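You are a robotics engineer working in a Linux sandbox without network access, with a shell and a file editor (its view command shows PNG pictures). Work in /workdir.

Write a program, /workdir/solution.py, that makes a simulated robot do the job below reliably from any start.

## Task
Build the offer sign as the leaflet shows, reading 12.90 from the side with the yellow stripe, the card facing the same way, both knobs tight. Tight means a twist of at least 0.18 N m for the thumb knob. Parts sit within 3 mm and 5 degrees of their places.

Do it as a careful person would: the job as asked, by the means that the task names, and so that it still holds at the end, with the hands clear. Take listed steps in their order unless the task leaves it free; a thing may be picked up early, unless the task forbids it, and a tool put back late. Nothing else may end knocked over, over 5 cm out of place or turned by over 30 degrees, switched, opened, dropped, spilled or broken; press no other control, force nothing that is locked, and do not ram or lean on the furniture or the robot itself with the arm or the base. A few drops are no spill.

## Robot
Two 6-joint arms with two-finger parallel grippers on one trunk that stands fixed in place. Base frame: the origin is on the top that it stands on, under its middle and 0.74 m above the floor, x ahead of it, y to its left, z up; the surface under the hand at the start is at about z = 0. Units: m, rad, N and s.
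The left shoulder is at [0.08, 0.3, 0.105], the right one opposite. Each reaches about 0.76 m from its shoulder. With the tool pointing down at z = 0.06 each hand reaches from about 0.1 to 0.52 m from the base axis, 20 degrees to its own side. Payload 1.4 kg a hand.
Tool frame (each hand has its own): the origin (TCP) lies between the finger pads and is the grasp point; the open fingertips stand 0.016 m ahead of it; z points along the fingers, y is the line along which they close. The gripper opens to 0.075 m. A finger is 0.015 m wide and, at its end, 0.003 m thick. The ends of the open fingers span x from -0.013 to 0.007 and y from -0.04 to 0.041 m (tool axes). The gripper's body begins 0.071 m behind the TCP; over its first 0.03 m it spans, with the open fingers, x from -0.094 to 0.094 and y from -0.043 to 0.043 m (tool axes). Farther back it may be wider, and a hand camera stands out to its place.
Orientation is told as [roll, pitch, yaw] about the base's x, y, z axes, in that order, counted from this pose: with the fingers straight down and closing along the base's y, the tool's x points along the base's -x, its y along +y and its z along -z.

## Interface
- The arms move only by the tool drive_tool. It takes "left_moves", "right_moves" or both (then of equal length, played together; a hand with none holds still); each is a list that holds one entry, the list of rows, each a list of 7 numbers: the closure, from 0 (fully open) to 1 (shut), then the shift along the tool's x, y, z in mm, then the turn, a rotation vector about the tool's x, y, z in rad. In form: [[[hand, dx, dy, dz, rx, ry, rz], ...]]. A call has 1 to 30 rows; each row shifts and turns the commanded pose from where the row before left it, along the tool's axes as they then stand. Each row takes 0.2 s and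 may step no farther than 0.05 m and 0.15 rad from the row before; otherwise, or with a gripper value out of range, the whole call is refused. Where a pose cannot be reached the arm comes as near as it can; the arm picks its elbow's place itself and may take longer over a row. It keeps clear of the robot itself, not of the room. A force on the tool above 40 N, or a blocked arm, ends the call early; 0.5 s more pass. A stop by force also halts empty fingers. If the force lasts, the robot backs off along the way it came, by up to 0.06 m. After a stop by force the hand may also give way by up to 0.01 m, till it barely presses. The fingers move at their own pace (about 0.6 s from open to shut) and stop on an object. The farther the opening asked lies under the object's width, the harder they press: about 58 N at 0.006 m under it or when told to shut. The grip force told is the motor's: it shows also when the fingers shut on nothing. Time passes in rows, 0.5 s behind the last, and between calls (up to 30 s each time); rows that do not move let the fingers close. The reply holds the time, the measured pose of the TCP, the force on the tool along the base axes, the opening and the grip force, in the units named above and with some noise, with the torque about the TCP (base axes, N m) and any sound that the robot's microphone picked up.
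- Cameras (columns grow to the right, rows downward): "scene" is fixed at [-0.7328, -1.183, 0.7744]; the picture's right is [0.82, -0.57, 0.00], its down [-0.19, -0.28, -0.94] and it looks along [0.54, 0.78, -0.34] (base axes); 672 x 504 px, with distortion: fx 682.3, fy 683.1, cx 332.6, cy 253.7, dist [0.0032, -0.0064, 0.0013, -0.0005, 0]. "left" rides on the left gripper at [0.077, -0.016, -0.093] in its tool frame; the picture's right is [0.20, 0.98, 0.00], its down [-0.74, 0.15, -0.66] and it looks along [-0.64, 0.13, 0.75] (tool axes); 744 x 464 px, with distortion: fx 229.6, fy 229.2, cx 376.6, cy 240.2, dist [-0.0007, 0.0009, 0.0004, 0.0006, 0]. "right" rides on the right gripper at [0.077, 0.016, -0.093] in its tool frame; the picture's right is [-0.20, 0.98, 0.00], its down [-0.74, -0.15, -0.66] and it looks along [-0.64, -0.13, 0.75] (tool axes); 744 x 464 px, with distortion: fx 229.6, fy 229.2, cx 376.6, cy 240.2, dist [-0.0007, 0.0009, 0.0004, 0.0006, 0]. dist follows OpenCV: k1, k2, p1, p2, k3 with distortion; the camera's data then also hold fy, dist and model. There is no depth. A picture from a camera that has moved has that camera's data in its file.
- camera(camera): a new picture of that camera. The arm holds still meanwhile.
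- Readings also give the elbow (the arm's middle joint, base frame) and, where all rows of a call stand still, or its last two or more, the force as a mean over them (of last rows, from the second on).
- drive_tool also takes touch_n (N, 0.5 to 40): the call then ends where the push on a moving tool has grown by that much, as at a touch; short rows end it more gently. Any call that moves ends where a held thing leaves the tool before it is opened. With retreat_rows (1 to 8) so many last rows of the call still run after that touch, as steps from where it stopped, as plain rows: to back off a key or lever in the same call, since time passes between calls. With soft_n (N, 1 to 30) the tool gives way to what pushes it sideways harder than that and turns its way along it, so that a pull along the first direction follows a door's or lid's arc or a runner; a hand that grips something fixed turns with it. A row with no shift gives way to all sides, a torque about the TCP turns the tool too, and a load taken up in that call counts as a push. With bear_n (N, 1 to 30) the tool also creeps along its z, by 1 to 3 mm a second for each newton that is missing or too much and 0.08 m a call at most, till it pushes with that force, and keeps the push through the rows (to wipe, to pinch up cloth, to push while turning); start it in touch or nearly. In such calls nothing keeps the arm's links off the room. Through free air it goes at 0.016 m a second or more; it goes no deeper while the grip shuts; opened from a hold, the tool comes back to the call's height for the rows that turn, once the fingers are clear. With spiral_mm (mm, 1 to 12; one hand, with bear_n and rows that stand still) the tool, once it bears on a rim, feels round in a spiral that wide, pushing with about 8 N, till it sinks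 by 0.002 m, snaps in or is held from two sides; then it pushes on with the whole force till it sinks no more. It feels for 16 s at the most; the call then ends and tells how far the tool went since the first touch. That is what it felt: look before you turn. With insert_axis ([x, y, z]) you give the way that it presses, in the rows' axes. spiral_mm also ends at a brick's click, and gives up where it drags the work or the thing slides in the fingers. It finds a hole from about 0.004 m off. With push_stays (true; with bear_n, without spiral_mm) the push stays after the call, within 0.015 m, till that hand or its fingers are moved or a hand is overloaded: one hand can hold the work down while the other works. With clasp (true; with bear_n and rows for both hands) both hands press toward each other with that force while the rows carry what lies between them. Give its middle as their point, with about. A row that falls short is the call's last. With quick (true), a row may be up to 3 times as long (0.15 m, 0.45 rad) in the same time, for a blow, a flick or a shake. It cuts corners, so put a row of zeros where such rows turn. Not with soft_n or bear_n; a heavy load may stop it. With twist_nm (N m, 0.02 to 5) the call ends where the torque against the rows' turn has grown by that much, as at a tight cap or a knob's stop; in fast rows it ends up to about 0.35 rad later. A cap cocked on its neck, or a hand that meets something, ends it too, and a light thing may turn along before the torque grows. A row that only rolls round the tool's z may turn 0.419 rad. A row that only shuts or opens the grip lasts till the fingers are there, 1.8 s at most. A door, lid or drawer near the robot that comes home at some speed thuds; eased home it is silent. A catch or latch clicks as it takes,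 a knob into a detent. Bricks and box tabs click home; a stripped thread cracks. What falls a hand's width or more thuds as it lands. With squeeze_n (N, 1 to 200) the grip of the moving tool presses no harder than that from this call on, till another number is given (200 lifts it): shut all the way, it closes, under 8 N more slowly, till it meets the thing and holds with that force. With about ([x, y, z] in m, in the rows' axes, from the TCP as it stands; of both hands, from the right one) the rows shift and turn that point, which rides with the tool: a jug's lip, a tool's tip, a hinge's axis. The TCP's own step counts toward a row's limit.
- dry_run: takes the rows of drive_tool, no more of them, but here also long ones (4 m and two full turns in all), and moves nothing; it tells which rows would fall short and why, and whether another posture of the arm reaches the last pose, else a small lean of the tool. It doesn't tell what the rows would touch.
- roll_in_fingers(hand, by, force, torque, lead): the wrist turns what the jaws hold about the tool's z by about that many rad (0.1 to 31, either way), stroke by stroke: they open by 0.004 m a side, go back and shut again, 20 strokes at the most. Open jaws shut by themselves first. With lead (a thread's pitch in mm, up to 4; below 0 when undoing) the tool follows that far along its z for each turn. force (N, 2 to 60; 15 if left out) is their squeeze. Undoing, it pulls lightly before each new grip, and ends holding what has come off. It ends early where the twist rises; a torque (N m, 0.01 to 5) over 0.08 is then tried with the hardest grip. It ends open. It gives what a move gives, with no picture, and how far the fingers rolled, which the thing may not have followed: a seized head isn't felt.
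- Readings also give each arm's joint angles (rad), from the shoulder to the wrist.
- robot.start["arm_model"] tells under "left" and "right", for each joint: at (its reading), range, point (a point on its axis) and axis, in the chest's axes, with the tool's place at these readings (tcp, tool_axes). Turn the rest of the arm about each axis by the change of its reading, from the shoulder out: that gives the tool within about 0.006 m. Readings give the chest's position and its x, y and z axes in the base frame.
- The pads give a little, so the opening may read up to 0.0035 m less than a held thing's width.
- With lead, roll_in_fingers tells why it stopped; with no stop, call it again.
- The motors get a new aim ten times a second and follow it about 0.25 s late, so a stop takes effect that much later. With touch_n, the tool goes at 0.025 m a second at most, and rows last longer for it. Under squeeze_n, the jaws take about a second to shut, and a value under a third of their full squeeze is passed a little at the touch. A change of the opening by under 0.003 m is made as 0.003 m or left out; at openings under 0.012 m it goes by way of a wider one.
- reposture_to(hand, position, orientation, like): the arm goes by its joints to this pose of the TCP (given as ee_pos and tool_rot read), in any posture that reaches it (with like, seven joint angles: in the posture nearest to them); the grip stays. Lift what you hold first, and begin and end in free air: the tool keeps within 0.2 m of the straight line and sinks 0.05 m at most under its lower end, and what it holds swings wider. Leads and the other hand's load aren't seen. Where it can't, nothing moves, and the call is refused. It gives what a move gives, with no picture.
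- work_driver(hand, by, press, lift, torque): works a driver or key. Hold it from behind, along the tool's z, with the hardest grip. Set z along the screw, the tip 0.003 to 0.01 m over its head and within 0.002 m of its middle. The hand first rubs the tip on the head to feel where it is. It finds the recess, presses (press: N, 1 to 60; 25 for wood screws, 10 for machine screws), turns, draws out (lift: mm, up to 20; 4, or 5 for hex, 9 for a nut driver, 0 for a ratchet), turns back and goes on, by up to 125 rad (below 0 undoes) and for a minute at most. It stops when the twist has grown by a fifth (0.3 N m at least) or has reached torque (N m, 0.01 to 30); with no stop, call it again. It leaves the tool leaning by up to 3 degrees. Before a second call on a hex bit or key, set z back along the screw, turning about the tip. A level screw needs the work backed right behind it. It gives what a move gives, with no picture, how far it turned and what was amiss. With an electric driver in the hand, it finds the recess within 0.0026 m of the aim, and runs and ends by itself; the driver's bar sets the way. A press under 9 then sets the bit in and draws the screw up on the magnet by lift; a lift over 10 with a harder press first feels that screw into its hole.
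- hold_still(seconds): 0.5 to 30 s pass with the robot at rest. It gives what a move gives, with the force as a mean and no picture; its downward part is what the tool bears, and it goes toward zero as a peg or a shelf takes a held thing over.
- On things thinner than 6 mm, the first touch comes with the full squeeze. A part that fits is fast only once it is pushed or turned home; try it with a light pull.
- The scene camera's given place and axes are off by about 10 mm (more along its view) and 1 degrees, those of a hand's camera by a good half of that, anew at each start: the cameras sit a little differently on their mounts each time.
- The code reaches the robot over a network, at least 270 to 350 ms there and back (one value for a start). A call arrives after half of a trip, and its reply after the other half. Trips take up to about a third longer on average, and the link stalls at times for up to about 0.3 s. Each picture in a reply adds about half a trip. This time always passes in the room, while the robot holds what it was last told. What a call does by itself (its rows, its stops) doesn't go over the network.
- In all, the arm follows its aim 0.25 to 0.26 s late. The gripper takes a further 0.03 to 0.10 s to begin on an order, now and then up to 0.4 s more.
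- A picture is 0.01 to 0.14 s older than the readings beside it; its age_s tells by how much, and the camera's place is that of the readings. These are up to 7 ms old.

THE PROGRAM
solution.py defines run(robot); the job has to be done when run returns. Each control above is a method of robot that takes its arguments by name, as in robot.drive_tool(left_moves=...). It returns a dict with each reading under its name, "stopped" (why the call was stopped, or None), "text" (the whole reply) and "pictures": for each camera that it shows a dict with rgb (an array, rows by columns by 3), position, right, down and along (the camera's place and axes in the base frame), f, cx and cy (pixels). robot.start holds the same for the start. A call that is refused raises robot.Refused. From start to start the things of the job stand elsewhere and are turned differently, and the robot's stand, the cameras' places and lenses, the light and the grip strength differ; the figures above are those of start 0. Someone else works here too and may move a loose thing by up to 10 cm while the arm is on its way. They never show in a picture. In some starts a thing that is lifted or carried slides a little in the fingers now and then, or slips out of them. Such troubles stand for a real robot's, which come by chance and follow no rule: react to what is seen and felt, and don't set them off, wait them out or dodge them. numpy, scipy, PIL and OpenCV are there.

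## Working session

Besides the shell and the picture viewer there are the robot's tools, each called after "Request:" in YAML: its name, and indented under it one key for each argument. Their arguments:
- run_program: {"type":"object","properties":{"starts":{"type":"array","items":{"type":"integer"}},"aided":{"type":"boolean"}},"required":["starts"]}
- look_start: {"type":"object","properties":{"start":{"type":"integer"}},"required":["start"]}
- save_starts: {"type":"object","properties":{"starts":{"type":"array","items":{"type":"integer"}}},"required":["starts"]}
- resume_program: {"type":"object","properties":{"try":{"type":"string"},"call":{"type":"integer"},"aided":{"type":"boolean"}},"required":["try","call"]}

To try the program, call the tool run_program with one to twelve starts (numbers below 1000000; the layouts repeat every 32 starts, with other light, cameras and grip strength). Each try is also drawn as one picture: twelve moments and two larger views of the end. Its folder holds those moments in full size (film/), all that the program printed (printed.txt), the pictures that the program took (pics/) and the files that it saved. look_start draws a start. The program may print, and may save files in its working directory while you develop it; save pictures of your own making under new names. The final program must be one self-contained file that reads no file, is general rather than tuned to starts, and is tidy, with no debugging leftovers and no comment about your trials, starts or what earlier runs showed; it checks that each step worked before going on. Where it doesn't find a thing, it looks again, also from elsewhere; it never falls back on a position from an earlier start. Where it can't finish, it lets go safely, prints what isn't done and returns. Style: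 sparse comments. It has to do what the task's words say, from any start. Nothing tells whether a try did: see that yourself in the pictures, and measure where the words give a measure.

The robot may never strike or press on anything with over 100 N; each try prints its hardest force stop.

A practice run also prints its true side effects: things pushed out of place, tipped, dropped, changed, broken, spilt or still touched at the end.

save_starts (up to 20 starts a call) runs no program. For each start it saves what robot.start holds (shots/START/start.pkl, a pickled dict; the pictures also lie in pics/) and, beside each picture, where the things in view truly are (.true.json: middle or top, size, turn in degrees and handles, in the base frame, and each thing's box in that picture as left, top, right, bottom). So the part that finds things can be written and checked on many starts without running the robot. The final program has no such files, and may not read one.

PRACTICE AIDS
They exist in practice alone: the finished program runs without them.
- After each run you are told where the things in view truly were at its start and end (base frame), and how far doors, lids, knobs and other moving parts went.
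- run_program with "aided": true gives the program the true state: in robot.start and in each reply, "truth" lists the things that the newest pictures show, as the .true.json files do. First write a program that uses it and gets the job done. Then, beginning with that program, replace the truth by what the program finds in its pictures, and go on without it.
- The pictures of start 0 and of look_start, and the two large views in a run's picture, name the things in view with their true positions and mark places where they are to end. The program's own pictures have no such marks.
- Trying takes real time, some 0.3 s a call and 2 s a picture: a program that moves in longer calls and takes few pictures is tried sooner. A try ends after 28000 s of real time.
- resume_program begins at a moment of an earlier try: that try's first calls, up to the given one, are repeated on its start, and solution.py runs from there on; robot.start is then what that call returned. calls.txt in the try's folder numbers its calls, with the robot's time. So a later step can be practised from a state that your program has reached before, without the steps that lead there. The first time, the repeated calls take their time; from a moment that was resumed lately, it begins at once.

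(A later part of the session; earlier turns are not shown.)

Request:
resume_program:
  try: "014_start1"
  call: 191
  aided: true

```text
start 1: the program ran to its end; ended at 1051 s after 282 calls; force stops 0; side effects: none; picture: runs/018_start1/film.png
truly, at the start (base frame, m): tile rail middle [0.493, 0.174, 0.007], turned 86.0 degrees; card rail middle [0.317, 0.245, 0.01], turned -54.0 degrees; top rail middle [0.435, 0.208, 0.006], turned -86.0 degrees; sign post middle [0.425, -0.038, 0.091], turned -87.0 degrees; sign post middle [0.429, -0.098, 0.091], turned -87.0 degrees; offer card middle [0.471, -0.066, 0.043], turned -87.0 degrees; figure one tile middle [0.267, -0.393, 0.025], turned -148.0 degrees; figure two tile middle [0.353, -0.216, 0.025], turned -6.0 degrees; decimal point tile middle [0.239, -0.23, 0.025], turned -120.0 degrees; figure nine tile middle [0.425, -0.326, 0.025], turned -134.0 degrees; figure zero tile middle [0.395, -0.381, 0.025], turned 13.0 degrees; thumb knob middle [0.154, 0.312, 0.01], turned -22.0 degrees; thumb knob middle [0.083, 0.077, 0.01], turned 121.0 degrees; figure three tile middle [0.315, -0.4, 0.025], turned -86.0 degrees; figure six tile middle [0.235, -0.33, 0.025], turned -92.0 degrees; offer sign leaflet middle [0.618, -0.289, 0.133], turned -88.0 degrees
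truly, at the end (base frame, m): tile rail middle [0.25, -0.05, 0.047], turned 90.0 degrees; card rail middle [0.25, -0.05, 0.104], turned -90.0 degrees; top rail middle [0.435, 0.208, 0.006], turned -86.0 degrees; sign post middle [0.25, 0.05, 0.099], turned -90.0 degrees; sign post middle [0.25, -0.15, 0.099], turned -90.0 degrees; offer card middle [0.47, -0.065, 0.043], turned -87.0 degrees; figure one tile middle [0.249, 0.014, 0.073], turned -90.0 degrees; figure two tile middle [0.25, -0.02, 0.073], turned -90.0 degrees; decimal point tile middle [0.249, -0.047, 0.073], turned -90.0 degrees; figure nine tile middle [0.25, -0.073, 0.073], turned -90.0 degrees; figure zero tile middle [0.249, -0.111, 0.073], turned -90.0 degrees; thumb knob middle [0.154, 0.312, 0.01], turned -22.0 degrees; thumb knob middle [0.083, 0.077, 0.01], turned 121.0 degrees; sign base middle [0.25, -0.05, 0.018], turned -90.0 degrees; figure six tile middle [0.235, -0.33, 0.025], turned -92.0 degrees; post holder middle [0.446, -0.066, 0.012], turned -87.0 degrees
card_seats(job.rails[1]));dump(job,'card.pkl',12)
    ~~~~~~~^^^^^^^^^^^^^^^^^^^^^^^^^^^^^^^^^^^^^^^
  File "solution.py", line 1857, in install
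    job.fetch(thing,plan)
    ~~~~~~~~~^^^^^^^^^^^^
  File "solution.py", line 1618, in fetch
    self.go(arm, arm.solve(self.way_out(arm, thing, thing.T, thing.T @ plan.grasp, gap)))
    ~~~~~~~^^^^^^^^^^^^^^^^^^^^^^^^^^^^^^^^^^^^^^^^^^^^^^^^^^^^^^^^^^^^^^^^^^^^^^^^^^^^^^
  File "solution.py", line 1274, in go
    self.drive.travel(arm, self.route(arm, q))
                           ~~~~~~~~~~^^^^^^^^
  File "solution.py", line 1093, in route
    raise Trouble(f"no free way for the {arm.name} arm")
<run_path>.Trouble: no free way for the right arm
```

```bash
cd /workdir && grep -v -E ' (look|near|at|lifted|gap|over|again|set|released) ' $(ls -d runs/*/ | tail -1)log.txt | sed 's/, / /g'
```

```text
PLAN tile right 0.1 w 0.017 final True tilt -15 [0.0 3.0 -2.0]
 201 watch 2.5138
 204 both [0.8889 1.    ] tile bel [-3.2 -2.7 130.9] tilt [-5.9 -16.1] yaw -0.1 err [-0.2 1.3 -0.1] -0.1 t1
 212 both [0.8889 0.9032] tile bel [-3.6 -0.7 128.3] tilt [-4.2 -1.0] yaw 0.1 err [-0.6 1.3 0.3] 0.1 t0
 216 both [0.2414 0.9677] tile bel [-4.2 0.1 128.8] tilt [-2.4 -1.2] yaw -0.1 err [-0.2 1.1 -0.2] -0.1 t0
 217 down 0.010 -0.0004 tile bel [-4.6 -0.1 82.2] tilt [1.8 -8.6] yaw -0.1 err [-0.6 0.9 0.2] -0.1 t1
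 218 down 0.000 0.0003 tile bel [-5.3 -0.7 73.0] tilt [6.3 -11.3] yaw 0.2 err [-0.3 0.3 -0.0] 0.2 t1
 220 both [0.8182 0.8421] tile bel [-4.9 -0.4 72.9] tilt [6.9 -12.1] yaw 0.3 err [0.1 0.6 -0.1] 0.3 t1
 225 watched 0.95 tile bel [-4.9 -0.9 73.5] tilt [-2.9 -2.2] yaw -0.0 err [0.1 0.1 0.5] -0.0 t0
PLAN tile right 1.43 w 0.035 final False tilt 0 [0.0 0.0 -2.0]
PLAN tile left 0.67 w 0.014 final True tilt -7 [-13.1 0.0 7.0]
 258 watch 2.5215
 262 both [0.6364 0.9545] tile bel [-33.6 -2.5 129.5] tilt [7.3 -1.7] yaw -0.5 err [0.4 0.5 -1.5] 0.5 t0
 270 both [0.4773 0.9545] tile bel [-34.3 -0.4 127.0] tilt [8.4 -1.1] yaw 0.2 err [0.7 -0.4 -1.0] 0.2 t0
 271 down 0.010 -0.0035 tile bel [-32.9 0.4 79.3] tilt [15.6 7.4] yaw -0.2 err [1.1 0.4 -1.7] -0.2 t1
 272 down 0.000 -0.0014 tile bel [-33.5 0.3 71.4] tilt [7.7 0.9] yaw 0.1 err [0.5 0.3 -1.6] 0.1 t1
 273 down 0.000 -0.0016 tile bel [-32.9 -0.2 71.2] tilt [7.0 0.2] yaw 0.4 err [1.1 0.8 -1.8] 0.4 t0
 275 both [0. 1.] tile bel [-32.7 0.2 71.5] tilt [5.0 0.2] yaw 0.3 err [1.3 1.2 -1.5] 0.3 t0
 280 watched 0.913 tile bel [-31.1 -0.5 73.4] tilt [-2.7 -1.5] yaw 0.1 err [-1.1 0.5 0.4] 0.1 t0
PLAN tile right 0.47 w 0.014 final True tilt -7 [4.5 0.0 13.0]
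 291 watch 2.4042
 294 both [0.8182 0.9688] tile bel [24.7 -2.4 130.7] tilt [24.2 13.9] yaw 1.0 err [-0.3 0.6 -0.3] 1.0 t1
 302 both [0.7045 0.9677] tile bel [28.0 0.4 129.4] tilt [0.6 -4.4] yaw -0.4 err [-1.0 0.4 -0.6] 0.6 t1
 303 down 0.010 0.0022 tile bel [26.1 -0.4 85.0] tilt [5.0 -11.1] yaw -0.1 err [-0.9 0.6 -1.0] 0.9 t1
 304 down 0.000 0.0043 tile bel [27.5 -1.7 77.1] tilt [1.7 -6.0] yaw 0.1 err [-0.5 0.3 -0.9] 1.1 t1
 305  wiggled 0.001 tile bel [28.3 0.7 73.8] tilt [-0.9 -13.3] yaw -0.0 err [0.3 1.7 -1.2] 1.0 t1
 306 down 0.000 -0.0004 tile bel [23.5 0.2 72.4] tilt [4.6 -13.3] yaw 0.0 err [-0.5 1.2 -0.6] 1.0 t1
 308 both [0. 1.] tile bel [22.9 0.0 73.5] tilt [8.8 -10.9] yaw -0.1 err [-1.1 1.0 0.5] 0.9 t1
 312 watched 0.8077 tile bel [24.0 0.3 73.5] tilt [8.8 -1.6] yaw -0.6 err [0.0 1.3 0.5] 0.4 t0
PLAN tile right 0.9 w 0.014 final True tilt -37 [-10.3 0.0 13.0]
 325 watch 2.6387
 328 both [0.6731 0.9583] tile bel [-62.5 0.3 133.0] tilt [16.8 -0.0] yaw -0.9 err [-0.5 0.3 1.0] 0.1 t1
 336 both [0.82   0.8542] tile bel [-66.6 -1.4 129.7] tilt [3.8 3.2] yaw 0.2 err [0.4 -0.4 0.7] 0.2 t0
 344 both [0.9216 0.75  ] tile bel [-67.8 -0.0 129.1] tilt [2.0 0.8] yaw -0.1 err [0.2 -0.0 1.1] -0.1 t0
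 345 down 0.010 0.002 tile bel [-67.1 -0.9 84.9] tilt [1.0 -4.3] yaw -0.3 err [-0.1 0.1 0.9] 0.7 t1
 346 down 0.010 0.0005 tile bel [-63.4 -2.0 83.4] tilt [5.8 1.5] yaw 0.1 err [0.6 -0.0 0.4] 0.1 t1
 347 down 0.000 0.0005 tile bel [-64.3 -1.9 73.3] tilt [6.3 -4.6] yaw 0.1 err [-0.3 -0.9 0.3] 0.1 t1
 349 both [1. 0.] tile bel [-64.3 -1.2 73.9] tilt [11.0 -2.2] yaw 0.1 err [-0.3 -0.2 0.9] 0.1 t1
 356 watched 0.7561 tile bel [-64.0 -0.9 73.3] tilt [-6.5 -1.6] yaw -0.0 err [0.0 0.1 0.3] -0.0 t0
PLAN tile right 1.54 w 0.014 final False tilt -30 [-4.6 0.0 -2.0]
PLAN tile right 0.76 w 0.014 final True tilt 0 [4.6 0.0 13.0]
 385 watch 2.3841
 388 both [0.78   0.9333] tile bel [67.0 -1.8 132.3] tilt [14.4 -4.4] yaw -0.3 err [-0.0 0.2 1.3] -0.3 t0
 396 both [0.76   0.8125] tile bel [64.7 -2.6 130.4] tilt [8.2 1.0] yaw 0.1 err [-0.3 0.4 0.4] 0.1 t0
 404 both [0.76   0.8667] tile bel [65.9 -2.4 129.1] tilt [2.7 1.7] yaw -0.1 err [-0.1 0.6 0.1] -0.1 t1
 411 down 0.010 -0.0009 tile bel [65.2 -2.8 81.8] tilt [1.6 -1.3] yaw -0.1 err [0.2 1.2 -0.2] -0.1 t1
 412 down 0.010 0.0011 tile bel [61.0 -1.4 83.9] tilt [3.8 -1.8] yaw 0.1 err [0.0 0.6 -0.1] 0.1 t0
 413 down 0.000 0.0018 tile bel [60.1 -0.3 74.5] tilt [8.0 -8.4] yaw 0.1 err [0.1 0.7 -0.5] 0.1 t1
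 415 both [0.7333 0.    ] tile bel [60.1 -0.6 75.1] tilt [10.9 -7.0] yaw 0.0 err [0.1 0.4 0.1] 0.0 t1
 422 watched 0.3333 tile bel [60.6 -2.2 72.7] tilt [-0.0 -3.7] yaw 0.1 err [-0.4 -1.2 -0.3] 0.1 t0
PLAN card rail left 0.66 w 0.024 final True tilt -30 [22.0 0.0 -3.0]
 435 watch 2.7269
 439 both [0.9074 0.3152] card rail bel [-1.0 6.8 204.2] tilt [-4.8 -16.3] yaw -179.2 err [1.0 0.8 2.2] -0.2 t0
 447 both [0.6855 0.3375] card rail bel [-1.4 -0.4 198.0] tilt [10.7 11.7] yaw -179.8 err [-0.4 1.6 0.0] 0.2 t1
 455 both [0.7769 0.3354] card rail bel [-0.0 1.8 199.7] tilt [3.4 3.5] yaw -180.0 err [1.0 0.8 0.7] 0.0 t1
 462 down 0.085 -0.0045 card rail bel [0.3 1.3 182.5] tilt [20.5 14.1] yaw 180.0 err [1.3 0.3 0.5] -0.0 t2
 463 down 0.063 -0.0086 card rail bel [1.3 0.9 156.4] tilt [26.8 15.7] yaw -180.0 err [1.3 -0.1 0.4] 0.0 t2
 464 down 0.038 -0.0067 card rail bel [-0.1 2.0 133.3] tilt [9.6 9.1] yaw -179.9 err [0.9 2.0 0.3] 0.1 t1
 465 down 0.015 -0.0032 card rail bel [0.6 0.3 113.8] tilt [5.9 5.3] yaw -180.0 err [1.6 0.3 0.8] 0.0 t1
 467 both [0.9402 0.1667] card rail bel [0.5 0.8 113.8] tilt [2.6 2.7] yaw 179.8 err [1.5 0.8 0.8] -0.2 t1
 471 watched 0.7806 card rail bel [-1.4 0.6 103.6] tilt [7.2 -2.0] yaw 179.9 err [-1.4 0.6 -0.4] -0.1 t0
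PLAN card right 0.25 w 0.004 final True tilt -37 [0.0 0.0 4.0]
```

```bash
cd /workdir/dev && sed -i 's/CARD_RAIL: 0.092, CARD: 0.106/CARD_RAIL: 0.094, CARD: 0.108/' ../src/n_seats.py && cat > v4.py <<'E'
from off import *
j=restore('/workdir/runs/018_start1/end.pkl');t=j.card
p=j.plan(t,card_seats(j.rails[1]));arm=p.arm;print(arm.name,p.cost,arm.q,j.other(arm).q)
q=arm.solve(j.way_out(arm,t,t.T,t.T@p.grasp,.016));print(q)
print(j.clearance(arm,np.array([arm.goal,q]),arm.gap,j.obstacles()))
for k in range(3):
    t0=time.time()
    try: print(np.array(j.route(arm,q)))
    except Trouble as e: print(e)
    print(time.time()-t0)
P=j.pictures
ims=[P[i].rgb[::-1,::-1,::-1] for i in (-14,-13,-11,-10,-9,-4,-3,-1)]
sheet(ims,2)
E
python v4.py
```

```text
right 0.24713204759625138 [ 2.0161 -0.5649  2.5011  1.2926 -0.9749  1.3717] [ 0.9959 -0.4828  1.4221  1.3032  0.0071 -0.0055]
[0.3375 0.5667 1.1904 1.1265 0.6363 1.1988]
[0.035  0.0181]
[[ 1.5253 -0.4818  2.4098  1.4042 -0.6553  1.1852]
 [ 0.8198  0.3141  1.3083  1.2534  0.3822  0.6927]
 [ 0.3375  0.5667  1.1904  1.1265  0.6363  1.1988]]
8.504130840301514
no free way for the right arm
9.928525447845459
no free way for the right arm
9.6908700466156
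```

View /workdir/view/a.png

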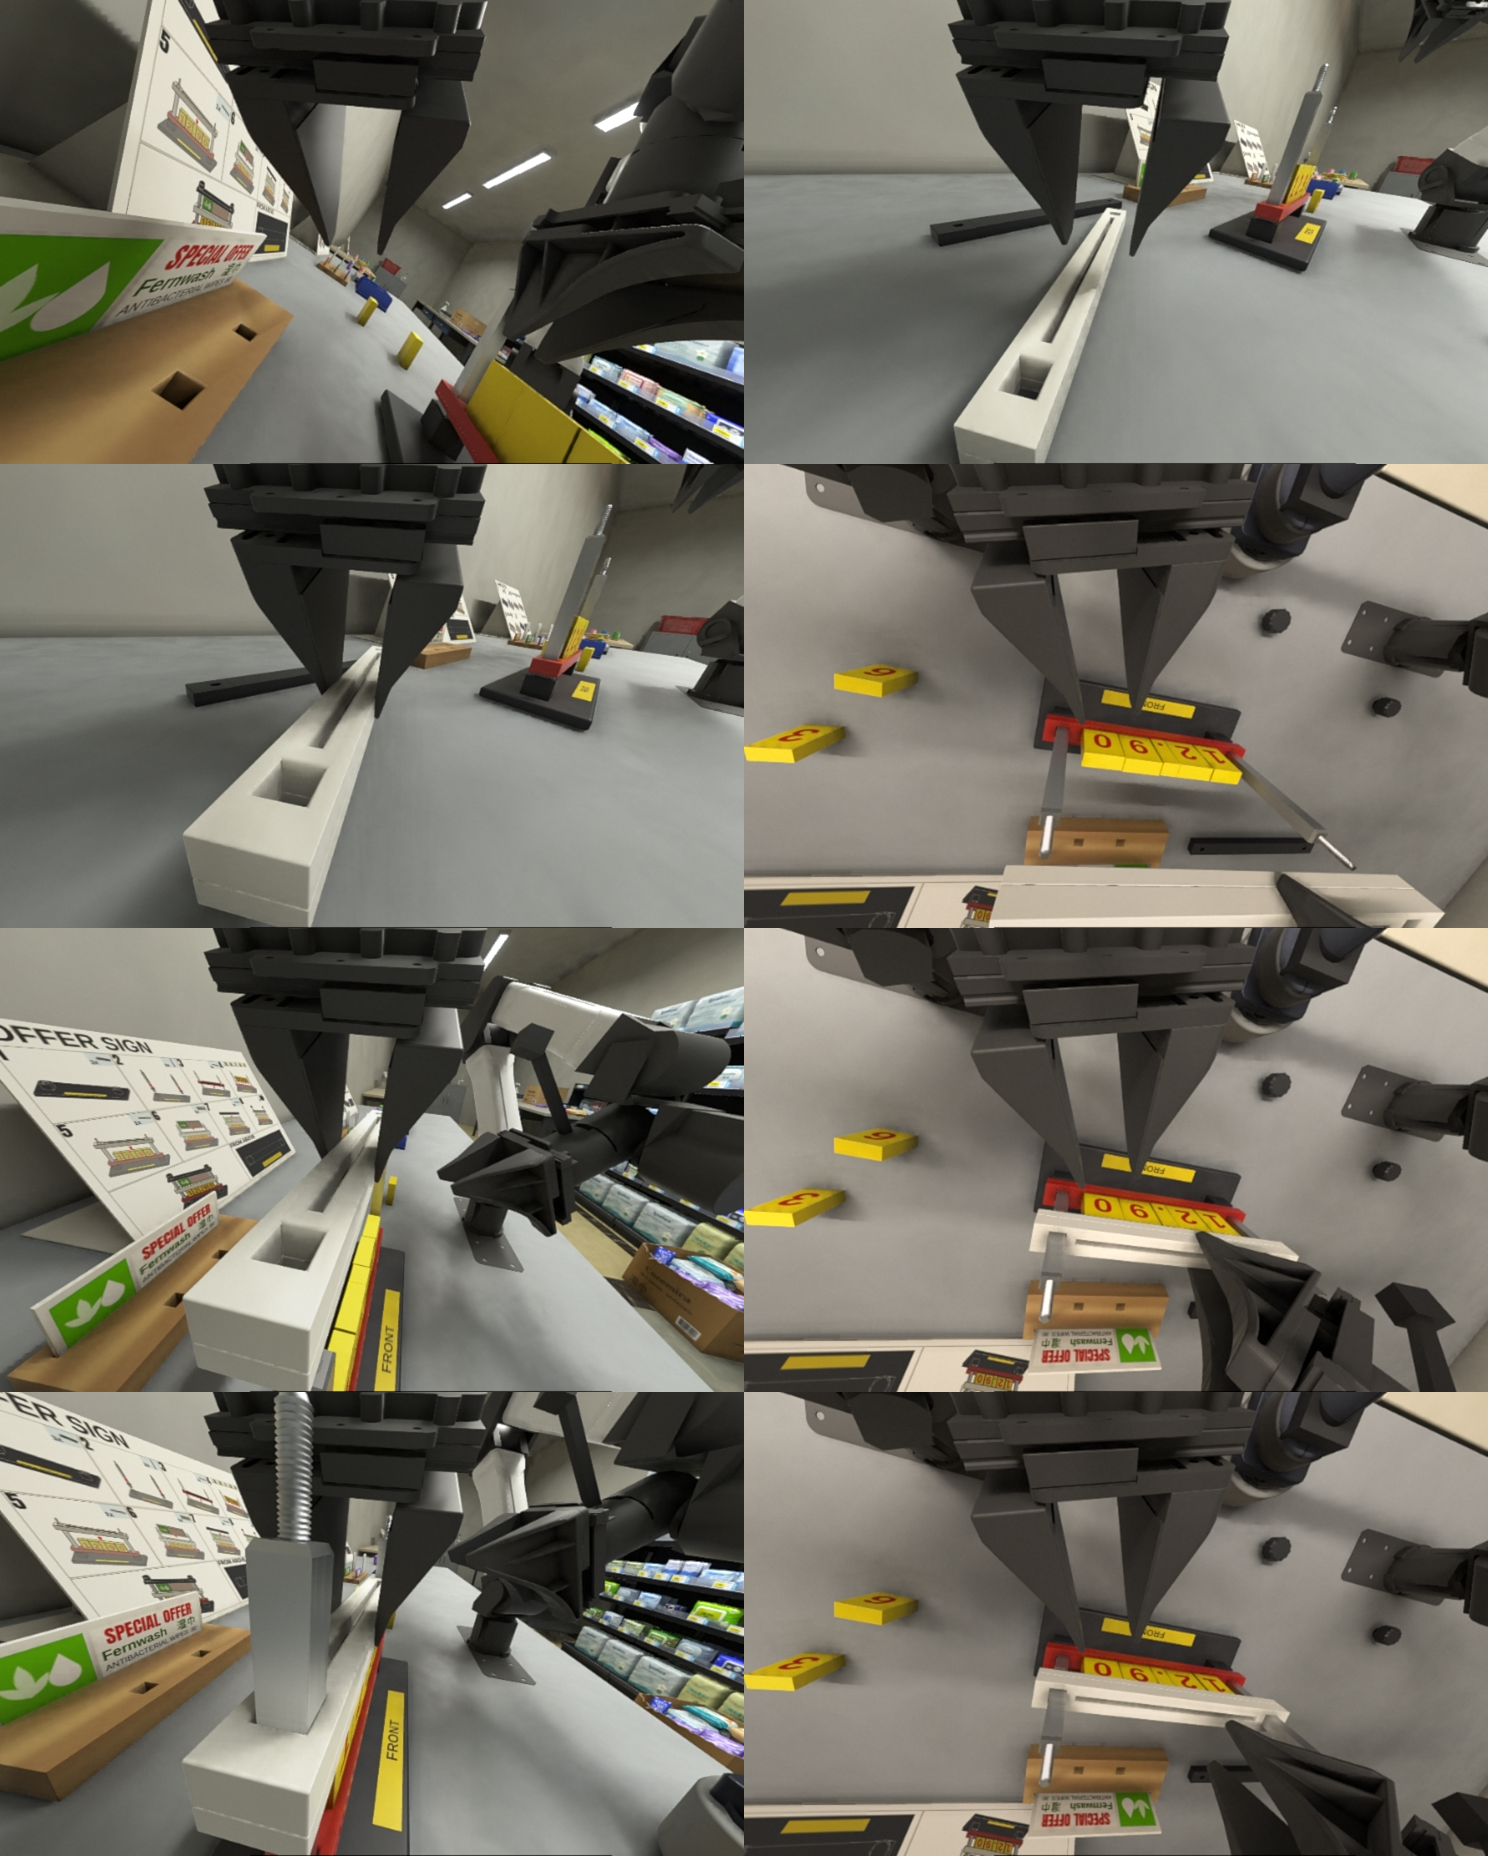

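```bash
cd /workdir && python - <<'E'
s=open('src/h_plan.py').read()
i=s.index('    def route(');k=s.index('    def viewpoint(')
s=s[:i]+'''    def route(self, arm, goal):
        """Corners of a joint path from the arm's posture to goal, found by growing a tree from either end."""
        boxes, load, ends = self.obstacles([arm.held]), self.load_of(arm), np.array([arm.goal, goal])
        levers = LEVERS + (0 if load is None else norm(load).max() / 2)
        clear = partial(self.clearance, arm, gap=max(arm.gap, FULL_GAP * (1 - arm.closure)), boxes=boxes, load=load)
        if not within_limits(goal, 0):
            raise Trouble(f"out of the {arm.name} arm's reach")
        room = clear(ends)

        def lengths(a, b):
            return norm((a[:, None] - b) * levers)

        def free_share(a, b):
            counts = (norm((b - a) * levers) / 0.012).astype(int) + 2
            which = np.repeat(np.arange(len(b)), counts)
            t = np.concatenate([np.arange(1, count + 1) / count for count in counts])
            q = b[which] + (1 - t[:, None]) * (a - b)[which]
            blocked = clear(q) < np.minimum((room + 0.15 * lengths(q, ends)).min(1) - 0.002, margin)
            shares = np.ones(len(b))
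            np.minimum.at(shares, which[blocked], (t - 1 / counts[which])[blocked])
            return shares

        def straightened(path):
            path, corners = np.array(path), []
            while len(path) > 1:
                path = path[1 + max(np.flatnonzero(free_share(path[0], path[1:]) == 1), default=0):]
                corners.append(path[0])
            return corners

        trees = [[[end]] for end in ends]
        for attempt in range(200):
            margin, side = np.interp(attempt, [8, 70], [0.028, 0.012]), attempt % 2
            nodes, others = (np.array([path[-1] for path in trees[k]]) for k in (side, 1 - side))
            gaps = lengths(nodes[-30:], others)
            k = gaps.min(1).argsort()[:6]
            pairs = np.c_[k + len(nodes) - len(gaps), gaps.argmin(1)[k]]
            for a, b in pairs[free_share(nodes[pairs[:, 0]], others[pairs[:, 1]]) == 1][:1]:
                return straightened((trees[side][a] + trees[1 - side][b][::-1])[::1 - 2 * side])
            origins = nodes[RNG.integers(len(nodes), size=24)]
            tools, steps = arm.tool(origins[:8]), RNG.uniform(0, 0.08, (2, 8, 1))
            targets = np.vstack([arm.solve(shifted(tools, steps[0] * EZ - steps[1] * tools[:, :3, 2])),
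                                 origins[8:] + 0.35 * RNG.normal(size=(16, 6)), RNG.choice(self.pools[arm], 6),
                                 mirrored(arm, PARK)])
            targets = targets[within_limits(targets)]
            gaps = lengths(targets, nodes)
            parents = gaps.argmin(1)
            steps = (targets - nodes[parents]) * np.minimum(0.15 / (gaps.min(1) + 1e-6), 1)[:, None]
            shares = free_share(nodes[parents], nodes[parents] + steps)
            trees[side] += [trees[side][k] + [nodes[k] + share * step]
                            for k, share, step in zip(parents, shares, steps) if share > 0.3]
        raise Trouble(f"no free way for the {arm.name} arm")

'''+s[k:]
open('src/h_plan.py','w').write(s)
s=open('src/a_geom.py').read().replace('import heapq\n','');open('src/a_geom.py','w').write(s)
s=open('src/f_track.py').read()
s=s.replace('''        """Pixels, their normals, and how far a nudge of T moves them along these."""''','''        """Pixels, steps across the edges there, and by how many steps a nudge of T moves them."""''')
s=s.replace('''        return u, normals, np.c_[pull, np.cross(self.points @ axes(T).T, pull)]''','''        stride = np.maximum(0.0006 * self.picture.focal[0] / seen[:, 2:], 1)
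        return u, normals * stride, np.c_[pull, np.cross(self.points @ axes(T).T, pull)] / stride''').replace('at offsets of half a pixel','at offsets of half a step')
open('src/f_track.py','w').write(s)
s=open('src/c_shapes.py').read()
s=s.replace('''    def resting(self''','''    @cached_property
    def weight(self):
        return 9.81 * (2400 if self.colour == METAL else 850) * 8 * self.boxes[:, 3:].prod(1).sum()

    def resting(self''')
open('src/c_shapes.py','w').write(s)
s=open('src/i_drive.py').read()
s=s.replace('aims.append(goal + arm.bias + arm.lean * arm.lag)','aims.append(self.neutral(arm, goal) + arm.lean * arm.lag)')
s=s.replace('[goal + arm.bias + way * (arm.lag + extra), goal + arm.bias]','self.neutral(arm, goal) + np.outer([1, 0], way * (arm.lag + extra))').replace('[arm.q + arm.bias]','[self.neutral(arm, arm.q)]')
s=s.replace('''    def lead(self, arm, force, point):
        """How far the aims must lead for the hand to push with force at a point."""
        return arm.jacobian(arm.q).T @ np.r_[force, np.cross(point, force)] / STIFFNESS
''','''    def lead(self, arm, q, force, point):
        """How far the aims must lead for the hand to push with force at a point of the tool's frame."""
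        return arm.jacobian(q).T @ np.r_[force, np.cross(apply(arm.tool(q), point), force)] / STIFFNESS

    def neutral(self, arm, q):
        """The aim that would hold the arm at q if its joints had no friction."""
        return q + arm.bias + (self.lead(arm, q, arm.held.shape.weight * EZ, pos(arm.held.T)) if arm.held else 0)
''')
open('src/i_drive.py','w').write(s)
s=open('src/m_handle.py').read()
s=s.replace('''* ramp(norm(ray), 0.75, 0.15)
                    * (0.3 + 0.7 * norm(np.cross(unit(ray), own_ray))) * ramp(unit(ray)[:, 2], 1.1, 0.6))''','''* ramp(norm(ray), 0.75, 0.2)
                    * (0.3 + 0.7 * norm(np.cross(unit(ray), own_ray))) * ramp(unit(ray)[:, 2], 1.2, 0.7)
                    * ramp(pos(watcher.tool(q))[:, 2], 0.04, 0.16))''')
open('src/m_handle.py','w').write(s)
E
cd dev; sed -i '/^P=j.pic/,$d' v4.py; python v4.py; cat > v5.py <<'E'
from off import *
j=restore('/workdir/runs/018_start1/end.pkl');arm=j.arms[1];pool=j.pools[arm];q=pool[:3000];q=q[j.clearance(arm,q,FULL_GAP,j.obstacles())>.02];q=q[pos(arm.tool(q))[:,2]<.13];arm.gap=FULL_GAP
for a,b in zip(q[:20],q[20:]):
    arm.goal=a;t0=time.time()
    try: r=np.array([a]+j.route(arm,b));print(len(r),'%.2f/%.2f %.1fs'%(norm(np.diff(r,axis=0)*LEVERS).sum(),norm((a-b)*LEVERS),time.time()-t0),end='; ')
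    except Trouble: print('FAIL',end='; ')
E
python v5.py
```

```text
right 0.24713204759625138 [ 2.0161 -0.5649  2.5011  1.2926 -0.9749  1.3717] [ 0.9959 -0.4828  1.4221  1.3032  0.0071 -0.0055]
[0.3375 0.5667 1.1904 1.1265 0.6363 1.1988]
[0.035  0.0181]
[[ 1.8165 -0.855   2.4747  0.9425 -0.4267  1.5065]
 [ 1.4703 -0.8052  2.3426  0.9865 -0.3742  1.3213]
 [ 0.3375  0.5667  1.1904  1.1265  0.6363  1.1988]]
0.3158891201019287
[[ 1.7566 -1.0267  2.0955  1.3391 -1.0002  1.3869]
 [ 0.3375  0.5667  1.1904  1.1265  0.6363  1.1988]]
0.281527042388916
[[ 1.6787 -1.028   2.4134  1.2252 -1.1992  1.3165]
 [ 0.664   0.032   1.3227  1.2599  0.5489  0.9362]
 [ 0.3375  0.5667  1.1904  1.1265  0.6363  1.1988]]
0.46175622940063477
4 1.27/1.07 0.2s; 3 0.56/0.51 0.1s; 4 0.63/0.58 0.1s; 3 0.55/0.52 0.0s; 4 0.99/0.91 0.1s; 4 1.22/0.88 0.3s; 3 0.86/0.72 0.1s; 2 0.38/0.38 0.0s; 4 1.04/1.03 0.2s; 3 0.53/0.46 0.0s; 3 0.49/0.46 0.0s; 2 1.42/1.42 0.0s; 4 1.07/0.85 0.2s; 3 1.12/1.03 0.3s; 4 0.95/0.86 0.1s; 4 1.05/0.85 0.2s; 3 1.13/1.03 0.1s; 2 0.52/0.52 0.0s; 2 0.67/0.67 0.0s; 3 0.28/0.23 0.0s; 
```

```bash
cd /workdir && cat > dev/r_card.py <<'E'
def run(robot):
    robot,job=resume('/workdir/runs/018_start1/cardrail.pkl',robot,Handler);d=job.drive;job.pictures=[]
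    job.rails[1].T=job.base.T@place(CARD_RAIL)
    try:
        install(job,job.card,card_seats(job.rails[1]));dump(job,'card.pkl',12)
        install(job,job.rails[2],rail_seats(job.base,TOP_RAIL,[0]));dump(job,'top.pkl',12)
    except Exception: print(traceback.format_exc()[-400:])
    dump(job,'end.pkl')
E
python tools/build.py dev/common.py dev/r_card.py; cat > dev/lg.sh <<'E'
#!/bin/bash
d=${1:-$(ls -d /workdir/runs/*/ | tail -1)}
grep -v -E ' (look|near|at|gap|over|again|set|released) ' $d/log.txt | sed 's/, / /g'
E
chmod +x dev/lg.sh
```

```text
(no output)
```

Request:
resume_program:
  try: "018_start1"
  call: 471
  aided: true

```text
start 1: the program ran to its end; ended at 1213 s after 85 calls; force stops 0; side effects: none; picture: runs/019_start1/film.png
truly, at the start (base frame, m): tile rail middle [0.493, 0.174, 0.007], turned 86.0 degrees; card rail middle [0.317, 0.245, 0.01], turned -54.0 degrees; top rail middle [0.435, 0.208, 0.006], turned -86.0 degrees; sign post middle [0.425, -0.038, 0.091], turned -87.0 degrees; sign post middle [0.429, -0.098, 0.091], turned -87.0 degrees; offer card middle [0.471, -0.066, 0.043], turned -87.0 degrees; figure one tile middle [0.267, -0.393, 0.025], turned -148.0 degrees; figure two tile middle [0.353, -0.216, 0.025], turned -6.0 degrees; decimal point tile middle [0.239, -0.23, 0.025], turned -120.0 degrees; figure nine tile middle [0.425, -0.326, 0.025], turned -134.0 degrees; figure zero tile middle [0.395, -0.381, 0.025], turned 13.0 degrees; thumb knob middle [0.154, 0.312, 0.01], turned -22.0 degrees; thumb knob middle [0.083, 0.077, 0.01], turned 121.0 degrees; figure three tile middle [0.315, -0.4, 0.025], turned -86.0 degrees; figure six tile middle [0.235, -0.33, 0.025], turned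 -92.0 degrees; offer sign leaflet middle [0.618, -0.289, 0.133], turned -88.0 degrees
truly, at the end (base frame, m): tile rail middle [0.25, -0.05, 0.047], turned 90.0 degrees; card rail middle [0.25, -0.05, 0.104], turned -90.0 degrees; top rail middle [0.251, -0.05, 0.168], turned -90.0 degrees; sign post middle [0.25, 0.05, 0.099], turned -90.0 degrees; sign post middle [0.25, -0.15, 0.099], turned -90.0 degrees; offer card middle [0.25, -0.05, 0.136], turned -90.0 degrees; figure one tile middle [0.249, 0.014, 0.073], turned -90.0 degrees; figure two tile middle [0.25, -0.02, 0.073], turned -90.0 degrees; decimal point tile middle [0.249, -0.047, 0.073], turned -90.0 degrees; figure nine tile middle [0.25, -0.073, 0.073], turned -90.0 degrees; figure zero tile middle [0.249, -0.111, 0.073], turned -90.0 degrees; thumb knob middle [0.154, 0.312, 0.01], turned -22.0 degrees; thumb knob middle [0.083, 0.077, 0.01], turned 121.0 degrees; sign base middle [0.25, -0.05, 0.018], turned -90.0 degrees; figure six tile middle [0.235, -0.33, 0.025], turned -92.0 degrees; post holder middle [0.45, -0.066, 0.012], turned -87.0 degrees
```

```bash
cd /workdir && dev/lg.sh
```

```text
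PLAN card right 0.25 w 0.004 final True tilt -45 [0.0 0.0 4.0]
 484 lifted 0.6607 card bel [15.3 224.6 67.2] tilt [-12.8 0.5] yaw 2.9 err [0.3 1.6 0.2] -0.1 t0
 485 watch 2.3493
 488 both [0.7 0. ] card bel [0.7 4.7 161.3] tilt [40.1 -14.1] yaw -0.2 err [-0.3 -0.3 -0.7] -0.2 t2
 496 both [0.6889 0.    ] card bel [0.5 -0.4 153.3] tilt [5.2 9.5] yaw 0.0 err [0.5 -0.4 0.3] 0.0 t1
 504 both [0.7473 0.    ] card bel [-0.2 -0.0 153.4] tilt [3.8 5.0] yaw -0.0 err [-0.2 -0.0 -0.6] -0.0 t0
 505 down 0.000 0.0036 card bel [-0.5 -1.2 142.5] tilt [11.3 -10.2] yaw -0.0 err [-0.5 -0.2 -0.5] -0.0 t1
 506  wiggled 0.0003 card bel [-0.3 -0.4 139.2] tilt [2.9 7.7] yaw -0.1 err [-0.3 -0.4 -0.8] -0.1 t1
 508 both [0.6 0. ] card bel [-0.1 -0.2 139.9] tilt [5.5 10.4] yaw -0.3 err [-0.1 -0.2 -0.1] -0.3 t1
 512 watched 0.8701 card bel [0.6 -1.1 136.5] tilt [2.9 -1.1] yaw 0.0 err [0.6 -1.1 0.5] 0.0 t0
PLAN top rail left 1.07 w 0.024 final True tilt -22 [-44.0 0.0 -1.0]
 522 lifted 1.0 top rail bel [-259.4 187.9 30.3] tilt [-6.1 7.2] yaw 3.8 err [-1.4 1.9 0.3] -0.2 t0
 523 watch 2.8842
 527 both [0.7531 0.9762] top rail bel [2.2 2.3 200.5] tilt [-0.9 -2.6] yaw -0.0 err [0.2 0.3 -0.5] -0.0 t0
 534 both [0.7941 1.    ] top rail bel [0.0 -0.2 199.2] tilt [-7.9 1.8] yaw -0.2 err [0.0 -0.2 1.2] -0.2 t0
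 542 both [0.8404 0.9881] top rail bel [-0.1 -0.2 199.4] tilt [-7.3 2.1] yaw -0.1 err [-0.1 -0.2 1.4] -0.1 t0
 549 down 0.015 0.0026 top rail bel [-1.1 0.2 185.6] tilt [0.8 2.2] yaw 0.1 err [-0.1 0.2 0.6] 0.1 t0
 550 down 0.000 0.001 top rail bel [-0.0 0.9 169.0] tilt [-4.0 -1.3] yaw 0.1 err [-0.0 -0.1 1.0] 0.1 t0
 552 both [0.8621 0.9559] top rail bel [-0.2 1.0 168.9] tilt [-6.2 0.3] yaw 0.1 err [-0.2 0.0 0.9] 0.1 t0
 556 watched 0.8812 top rail bel [-0.2 0.6 168.4] tilt [-1.7 -1.4] yaw -0.2 err [-0.2 -0.4 0.4] -0.2 t0
```

```bash
cd /workdir && sed -i 's/CARD: 0.108/CARD: 0.105/' src/n_seats.py && cat > dev/r_knob.py <<'E'
def sweep(job,arm,knob,T,grasp):
    yaws=np.arange(0,-4*np.pi,-0.1);tools=frame(pos(T),rot(2,yaws))@grasp;q=arm.solve(tools);ok=within_limits(q,0.08)
    ok[ok]=job.clearance(arm,q[ok],0.04,job.obstacles([knob]),working=True,alone=True)>TIGHTEST
    best=[]
    for good,run in itertools.groupby(range(len(yaws)),lambda k:ok[k]):
        run=list(run)
        if good and len(run)>len(best): best=run
    return yaws[best]
def twist(job,arm):
    d=job.drive;tau=STIFFNESS*(arm.aim-d.neutral(arm,arm.q)-arm.lean*arm.lag);J=arm.jacobian(arm.q)
    p=apply(arm.tool(),TIP);w=np.linalg.solve(J.T,tau);return w[:3],w[3:]-np.cross(p,w[:3])
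def run(robot):
    robot,job=resume('/workdir/runs/019_start1/top.pkl',robot,Handler);d=job.drive;job.pictures=[]
    try:
        knob=job.knobs[0];seats=knob_seats(job.base,-.1);plan=job.plan(knob,seats);arm=plan.arm
        job.fetch(knob,plan);T=seats[0].poses()[-1]
        up=frame(R=rot(2,yaw_of(knob.pose())));grasp=inv(knob.T)
        yaws=sweep(job,arm,knob,T,grasp);say('sweep',yaws[0],yaws[-1],arm.name,grasp[2,:3])
        for tilt in range(-45,50,8): say(tilt,len(sweep(job,arm,knob,T,frame(TIP*0-[0,0,.003],rot(1,np.radians(tilt))@DOWN)@frame(-TIP))))
        seat=Seat(job.base,inv(job.base.T)@frame(pos(T),rot(2,yaws[0])),rises(.017,.004))
        job.hover(arm,seat)
        for h in (.011,.008,.005,.002):
            d.line(arm,shifted(seat.poses()[-1],(h-.004)*EZ)@inv(knob.T),0.002,push=0);note('down %g'%h,None,knob);say(twist(job,arm))
        job.look_with_both(arm,knob);dump(job,'on.pkl',6)
        for k in range(3):
            z=knob.pose()[2,3]-0.003
            d.follow(arm,d.reach(arm,frame(np.r_[pos(T)[:2],z],rot(2,yaws))@grasp),push=np.zeros(6)+1e-9);note('turned',None,knob);say(twist(job,arm),robot.last[arm.name+'_wrist_torque'])
            job.look_with_both(arm,knob)
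            z=knob.pose()[2,3];d.grip(arm,0.041)
            d.follow(arm,d.reach(arm,frame(np.r_[pos(T)[:2],z],rot(2,yaws[::-1]))@grasp));note('back',None,knob);job.look_with_both(arm,knob)
            d.grip(arm,0,12);note('gap',arm.gap,knob)
    except Exception: print(traceback.format_exc()[-400:])
    dump(job,'end.pkl')
E
python tools/build.py dev/common.py dev/r_knob.py
```

```text
(no output)
```

Request:
resume_program:
  try: "019_start1"
  call: 556
  aided: true

```text
start 1: the program ran to its end; ended at 1344 s after 69 calls; force stops 0; side effects: ps knob1 is still touched; picture: runs/020_start1/film.png
truly, at the start (base frame, m): tile rail middle [0.493, 0.174, 0.007], turned 86.0 degrees; card rail middle [0.317, 0.245, 0.01], turned -54.0 degrees; top rail middle [0.435, 0.208, 0.006], turned -86.0 degrees; sign post middle [0.425, -0.038, 0.091], turned -87.0 degrees; sign post middle [0.429, -0.098, 0.091], turned -87.0 degrees; offer card middle [0.471, -0.066, 0.043], turned -87.0 degrees; figure one tile middle [0.267, -0.393, 0.025], turned -148.0 degrees; figure two tile middle [0.353, -0.216, 0.025], turned -6.0 degrees; decimal point tile middle [0.239, -0.23, 0.025], turned -120.0 degrees; figure nine tile middle [0.425, -0.326, 0.025], turned -134.0 degrees; figure zero tile middle [0.395, -0.381, 0.025], turned 13.0 degrees; thumb knob middle [0.154, 0.312, 0.01], turned -22.0 degrees; thumb knob middle [0.083, 0.077, 0.01], turned 121.0 degrees; figure three tile middle [0.315, -0.4, 0.025], turned -86.0 degrees; figure six tile middle [0.235, -0.33, 0.025], turned -92.0 degrees; offer sign leaflet middle [0.618, -0.289, 0.133], turned -88.0 degrees
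truly, at the end (base frame, m): tile rail middle [0.25, -0.05, 0.047], turned 90.0 degrees; card rail middle [0.25, -0.05, 0.104], turned -90.0 degrees; top rail middle [0.25, -0.049, 0.168], turned -90.0 degrees; sign post middle [0.25, 0.05, 0.099], turned -93.0 degrees; sign post middle [0.25, -0.15, 0.099], turned -90.0 degrees; offer card middle [0.25, -0.05, 0.136], turned -90.0 degrees; figure one tile middle [0.25, 0.014, 0.073], turned -90.0 degrees; figure two tile middle [0.25, -0.02, 0.073], turned -90.0 degrees; decimal point tile middle [0.25, -0.047, 0.073], turned -90.0 degrees; figure nine tile middle [0.25, -0.074, 0.073], turned -90.0 degrees; figure zero tile middle [0.249, -0.111, 0.073], turned -90.0 degrees; thumb knob middle [0.154, 0.312, 0.01], turned -22.0 degrees; thumb knob middle [0.25, 0.05, 0.189], turned -25.0 degrees; sign base middle [0.25, -0.05, 0.018], turned -90.0 degrees; post holder middle [0.45, -0.066, 0.012], turned -87.0 degrees; figure six tile middle [0.235, -0.33, 0.025], turned -92.0 degrees
```

```bash
cd /workdir && cat $(ls -d runs/*/ | tail -1)log.txt
```

```text
 561 near 0.5435 knob bel [-128.0, -168.0, 8.4] tilt [3.2, 1.8] yaw 110.2 err [-1.0, -1.0, -1.6] -10.8 t0
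 563 at 0.6 knob bel [-127.9, -168.0, 8.5] tilt [2.8, 1.7] yaw 110.4 err [-0.9, -1.0, -1.5] -10.6 t0
 567 gap 0.0269
 569 lifted 0.871 knob bel [-126.2, -165.4, 36.6] tilt [30.3, -15.3] yaw 110.7 err [-1.2, -0.4, 0.6] -10.3 t1
sweep -4.9 -6.1000000000000005 left [-0.54010561  0.00361614 -0.84158948]
-45 24
-37 24
-29 24
-21 22
-13 16
-5 0
3 0
11 0
19 3
27 5
35 5
43 5
 570 watch 2.8243
 573 both [0.    0.871] knob bel [-100.5, -3.0, 202.5] tilt [2.3, -4.5] yaw 169.6 err [-1.5, -1.0, 0.5] -10.4 t3
 581 both [0.    0.871] knob bel [-100.5, -1.3, 201.2] tilt [0.6, 2.7] yaw 170.1 err [-1.5, -2.3, 0.2] -9.9 t3
 589 both [0.     0.8387] knob bel [-101.0, -0.1, 198.7] tilt [3.7, 5.0] yaw 170.4 err [-2.0, -2.1, 0.7] -9.6 t3
 596 down 0.011 None knob bel [-102.5, -2.2, 193.3] tilt [0.4, 1.8] yaw 170.1 err [-1.5, -2.2, 0.3] -9.9 t3
(array([ 2.04232648, -2.49580307,  3.70904494]), array([ 0.92620278,  0.69966126, -0.01381565]))
 597 down 0.008 None knob bel [-102.1, -0.7, 193.1] tilt [-0.8, -3.6] yaw 170.3 err [-2.1, -1.7, -0.9] -9.7 t3
(array([ 1.80267861, -3.0079674 ,  1.97262403]), array([0.83694869, 0.56793964, 0.00913609]))
 598 down 0.005 None knob bel [-100.3, -0.3, 193.0] tilt [-8.0, -6.9] yaw 170.2 err [-1.3, -3.3, -1.0] -9.8 t4
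(array([ 0.62791463, -0.63703308, -1.84644736]), array([-0.02872979,  0.01621214, -0.01353464]))
 599 down 0.002 None knob bel [-100.5, -0.2, 189.1] tilt [-5.4, -0.1] yaw 170.2 err [-1.5, -1.2, -0.9] -9.8 t0
(array([-1.11442059,  0.17513098, -3.14717724]), array([-0.37960282, -0.4765701 ,  0.07543935]))
 601 both [0.     0.2903] knob bel [-100.2, 0.2, 190.0] tilt [-8.7, -5.2] yaw 170.3 err [-1.2, -0.8, -0.0] -9.7 t0
 602 turned None knob bel [-99.7, 0.1, 189.9] tilt [-6.8, -9.3] yaw 101.8 err [-0.7, 2.1, -0.1] -10.2 t1
(array([ 2.18924685, -1.1766937 ,  0.90989105]), array([ 0.49551816,  0.47828129, -0.40314311])) [0.01, -0.04, 0.04]
 604 both [0.7143 0.5806] knob bel [-101.1, -1.2, 190.5] tilt [-6.0, -5.3] yaw 101.6 err [-2.1, 0.8, 0.5] -9.4 t1
 606 back None knob bel [-100.9, -1.5, 189.8] tilt [10.6, 9.6] yaw 170.0 err [-0.9, -1.5, -0.2] -31.0 t0
 608 both [0.     0.4808] knob bel [-100.6, -0.7, 190.4] tilt [7.1, 6.3] yaw 170.2 err [-0.6, -0.7, 0.4] -30.8 t0
 609 gap 0.0266 knob bel [-100.2, -0.7, 189.6] tilt [7.9, 8.4] yaw 170.1 err [-0.2, -0.7, -0.4] -30.9 t0
 610 turned None knob bel [-101.3, -0.0, 189.4] tilt [1.9, -17.5] yaw 102.0 err [-0.3, 1.0, -0.6] -31.0 t1
(array([ 5.35229416, -2.17363387,  3.10608506]), array([ 0.89437502,  1.21657031, -0.81194404])) [0.11, -0.01, 0.05]
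 612 both [0.9286 0.6667] knob bel [-102.0, -1.1, 190.1] tilt [2.2, -11.2] yaw 101.8 err [-1.0, -0.1, 0.1] -31.2 t1
 614 back None knob bel [-100.2, -1.2, 190.5] tilt [8.0, 2.0] yaw 170.3 err [-0.2, -1.2, 0.5] 37.3 t0
 616 both [0.     0.2692] knob bel [-100.2, -0.3, 191.5] tilt [2.9, -2.4] yaw 170.4 err [-0.2, -0.3, 1.5] 37.4 t0
 617 gap 0.0273 knob bel [-100.2, 0.2, 190.7] tilt [4.9, 0.1] yaw 170.3 err [-0.2, 0.2, 0.7] 37.3 t0
 618 turned None knob bel [-100.6, 0.8, 190.6] tilt [2.5, -12.9] yaw 101.7 err [-0.6, 0.8, 1.6] 36.7 t0
(array([-0.03827857,  0.58495615, -1.8463555 ]), array([-0.22882619,  0.0404034 , -0.03634887])) [0.07, -0.06, 0.09]
 620 both [0.9286 0.0323] knob bel [-100.8, -0.6, 191.1] tilt [1.2, -6.1] yaw 101.7 err [-0.8, -0.6, 2.1] 36.7 t0
 622 back None knob bel [-101.6, -2.5, 190.4] tilt [11.9, 6.2] yaw 170.0 err [-1.6, -2.5, 1.4] 15.0 t0
 624 both [0.     0.5192] knob bel [-101.4, -1.4, 191.1] tilt [7.1, 4.0] yaw 170.1 err [-1.4, -1.4, 2.1] 15.1 t0
 625 gap 0.0276 knob bel [-101.2, -1.3, 190.7] tilt [9.5, 5.5] yaw 170.1 err [-1.2, -1.3, 1.7] 15.1 t0
```

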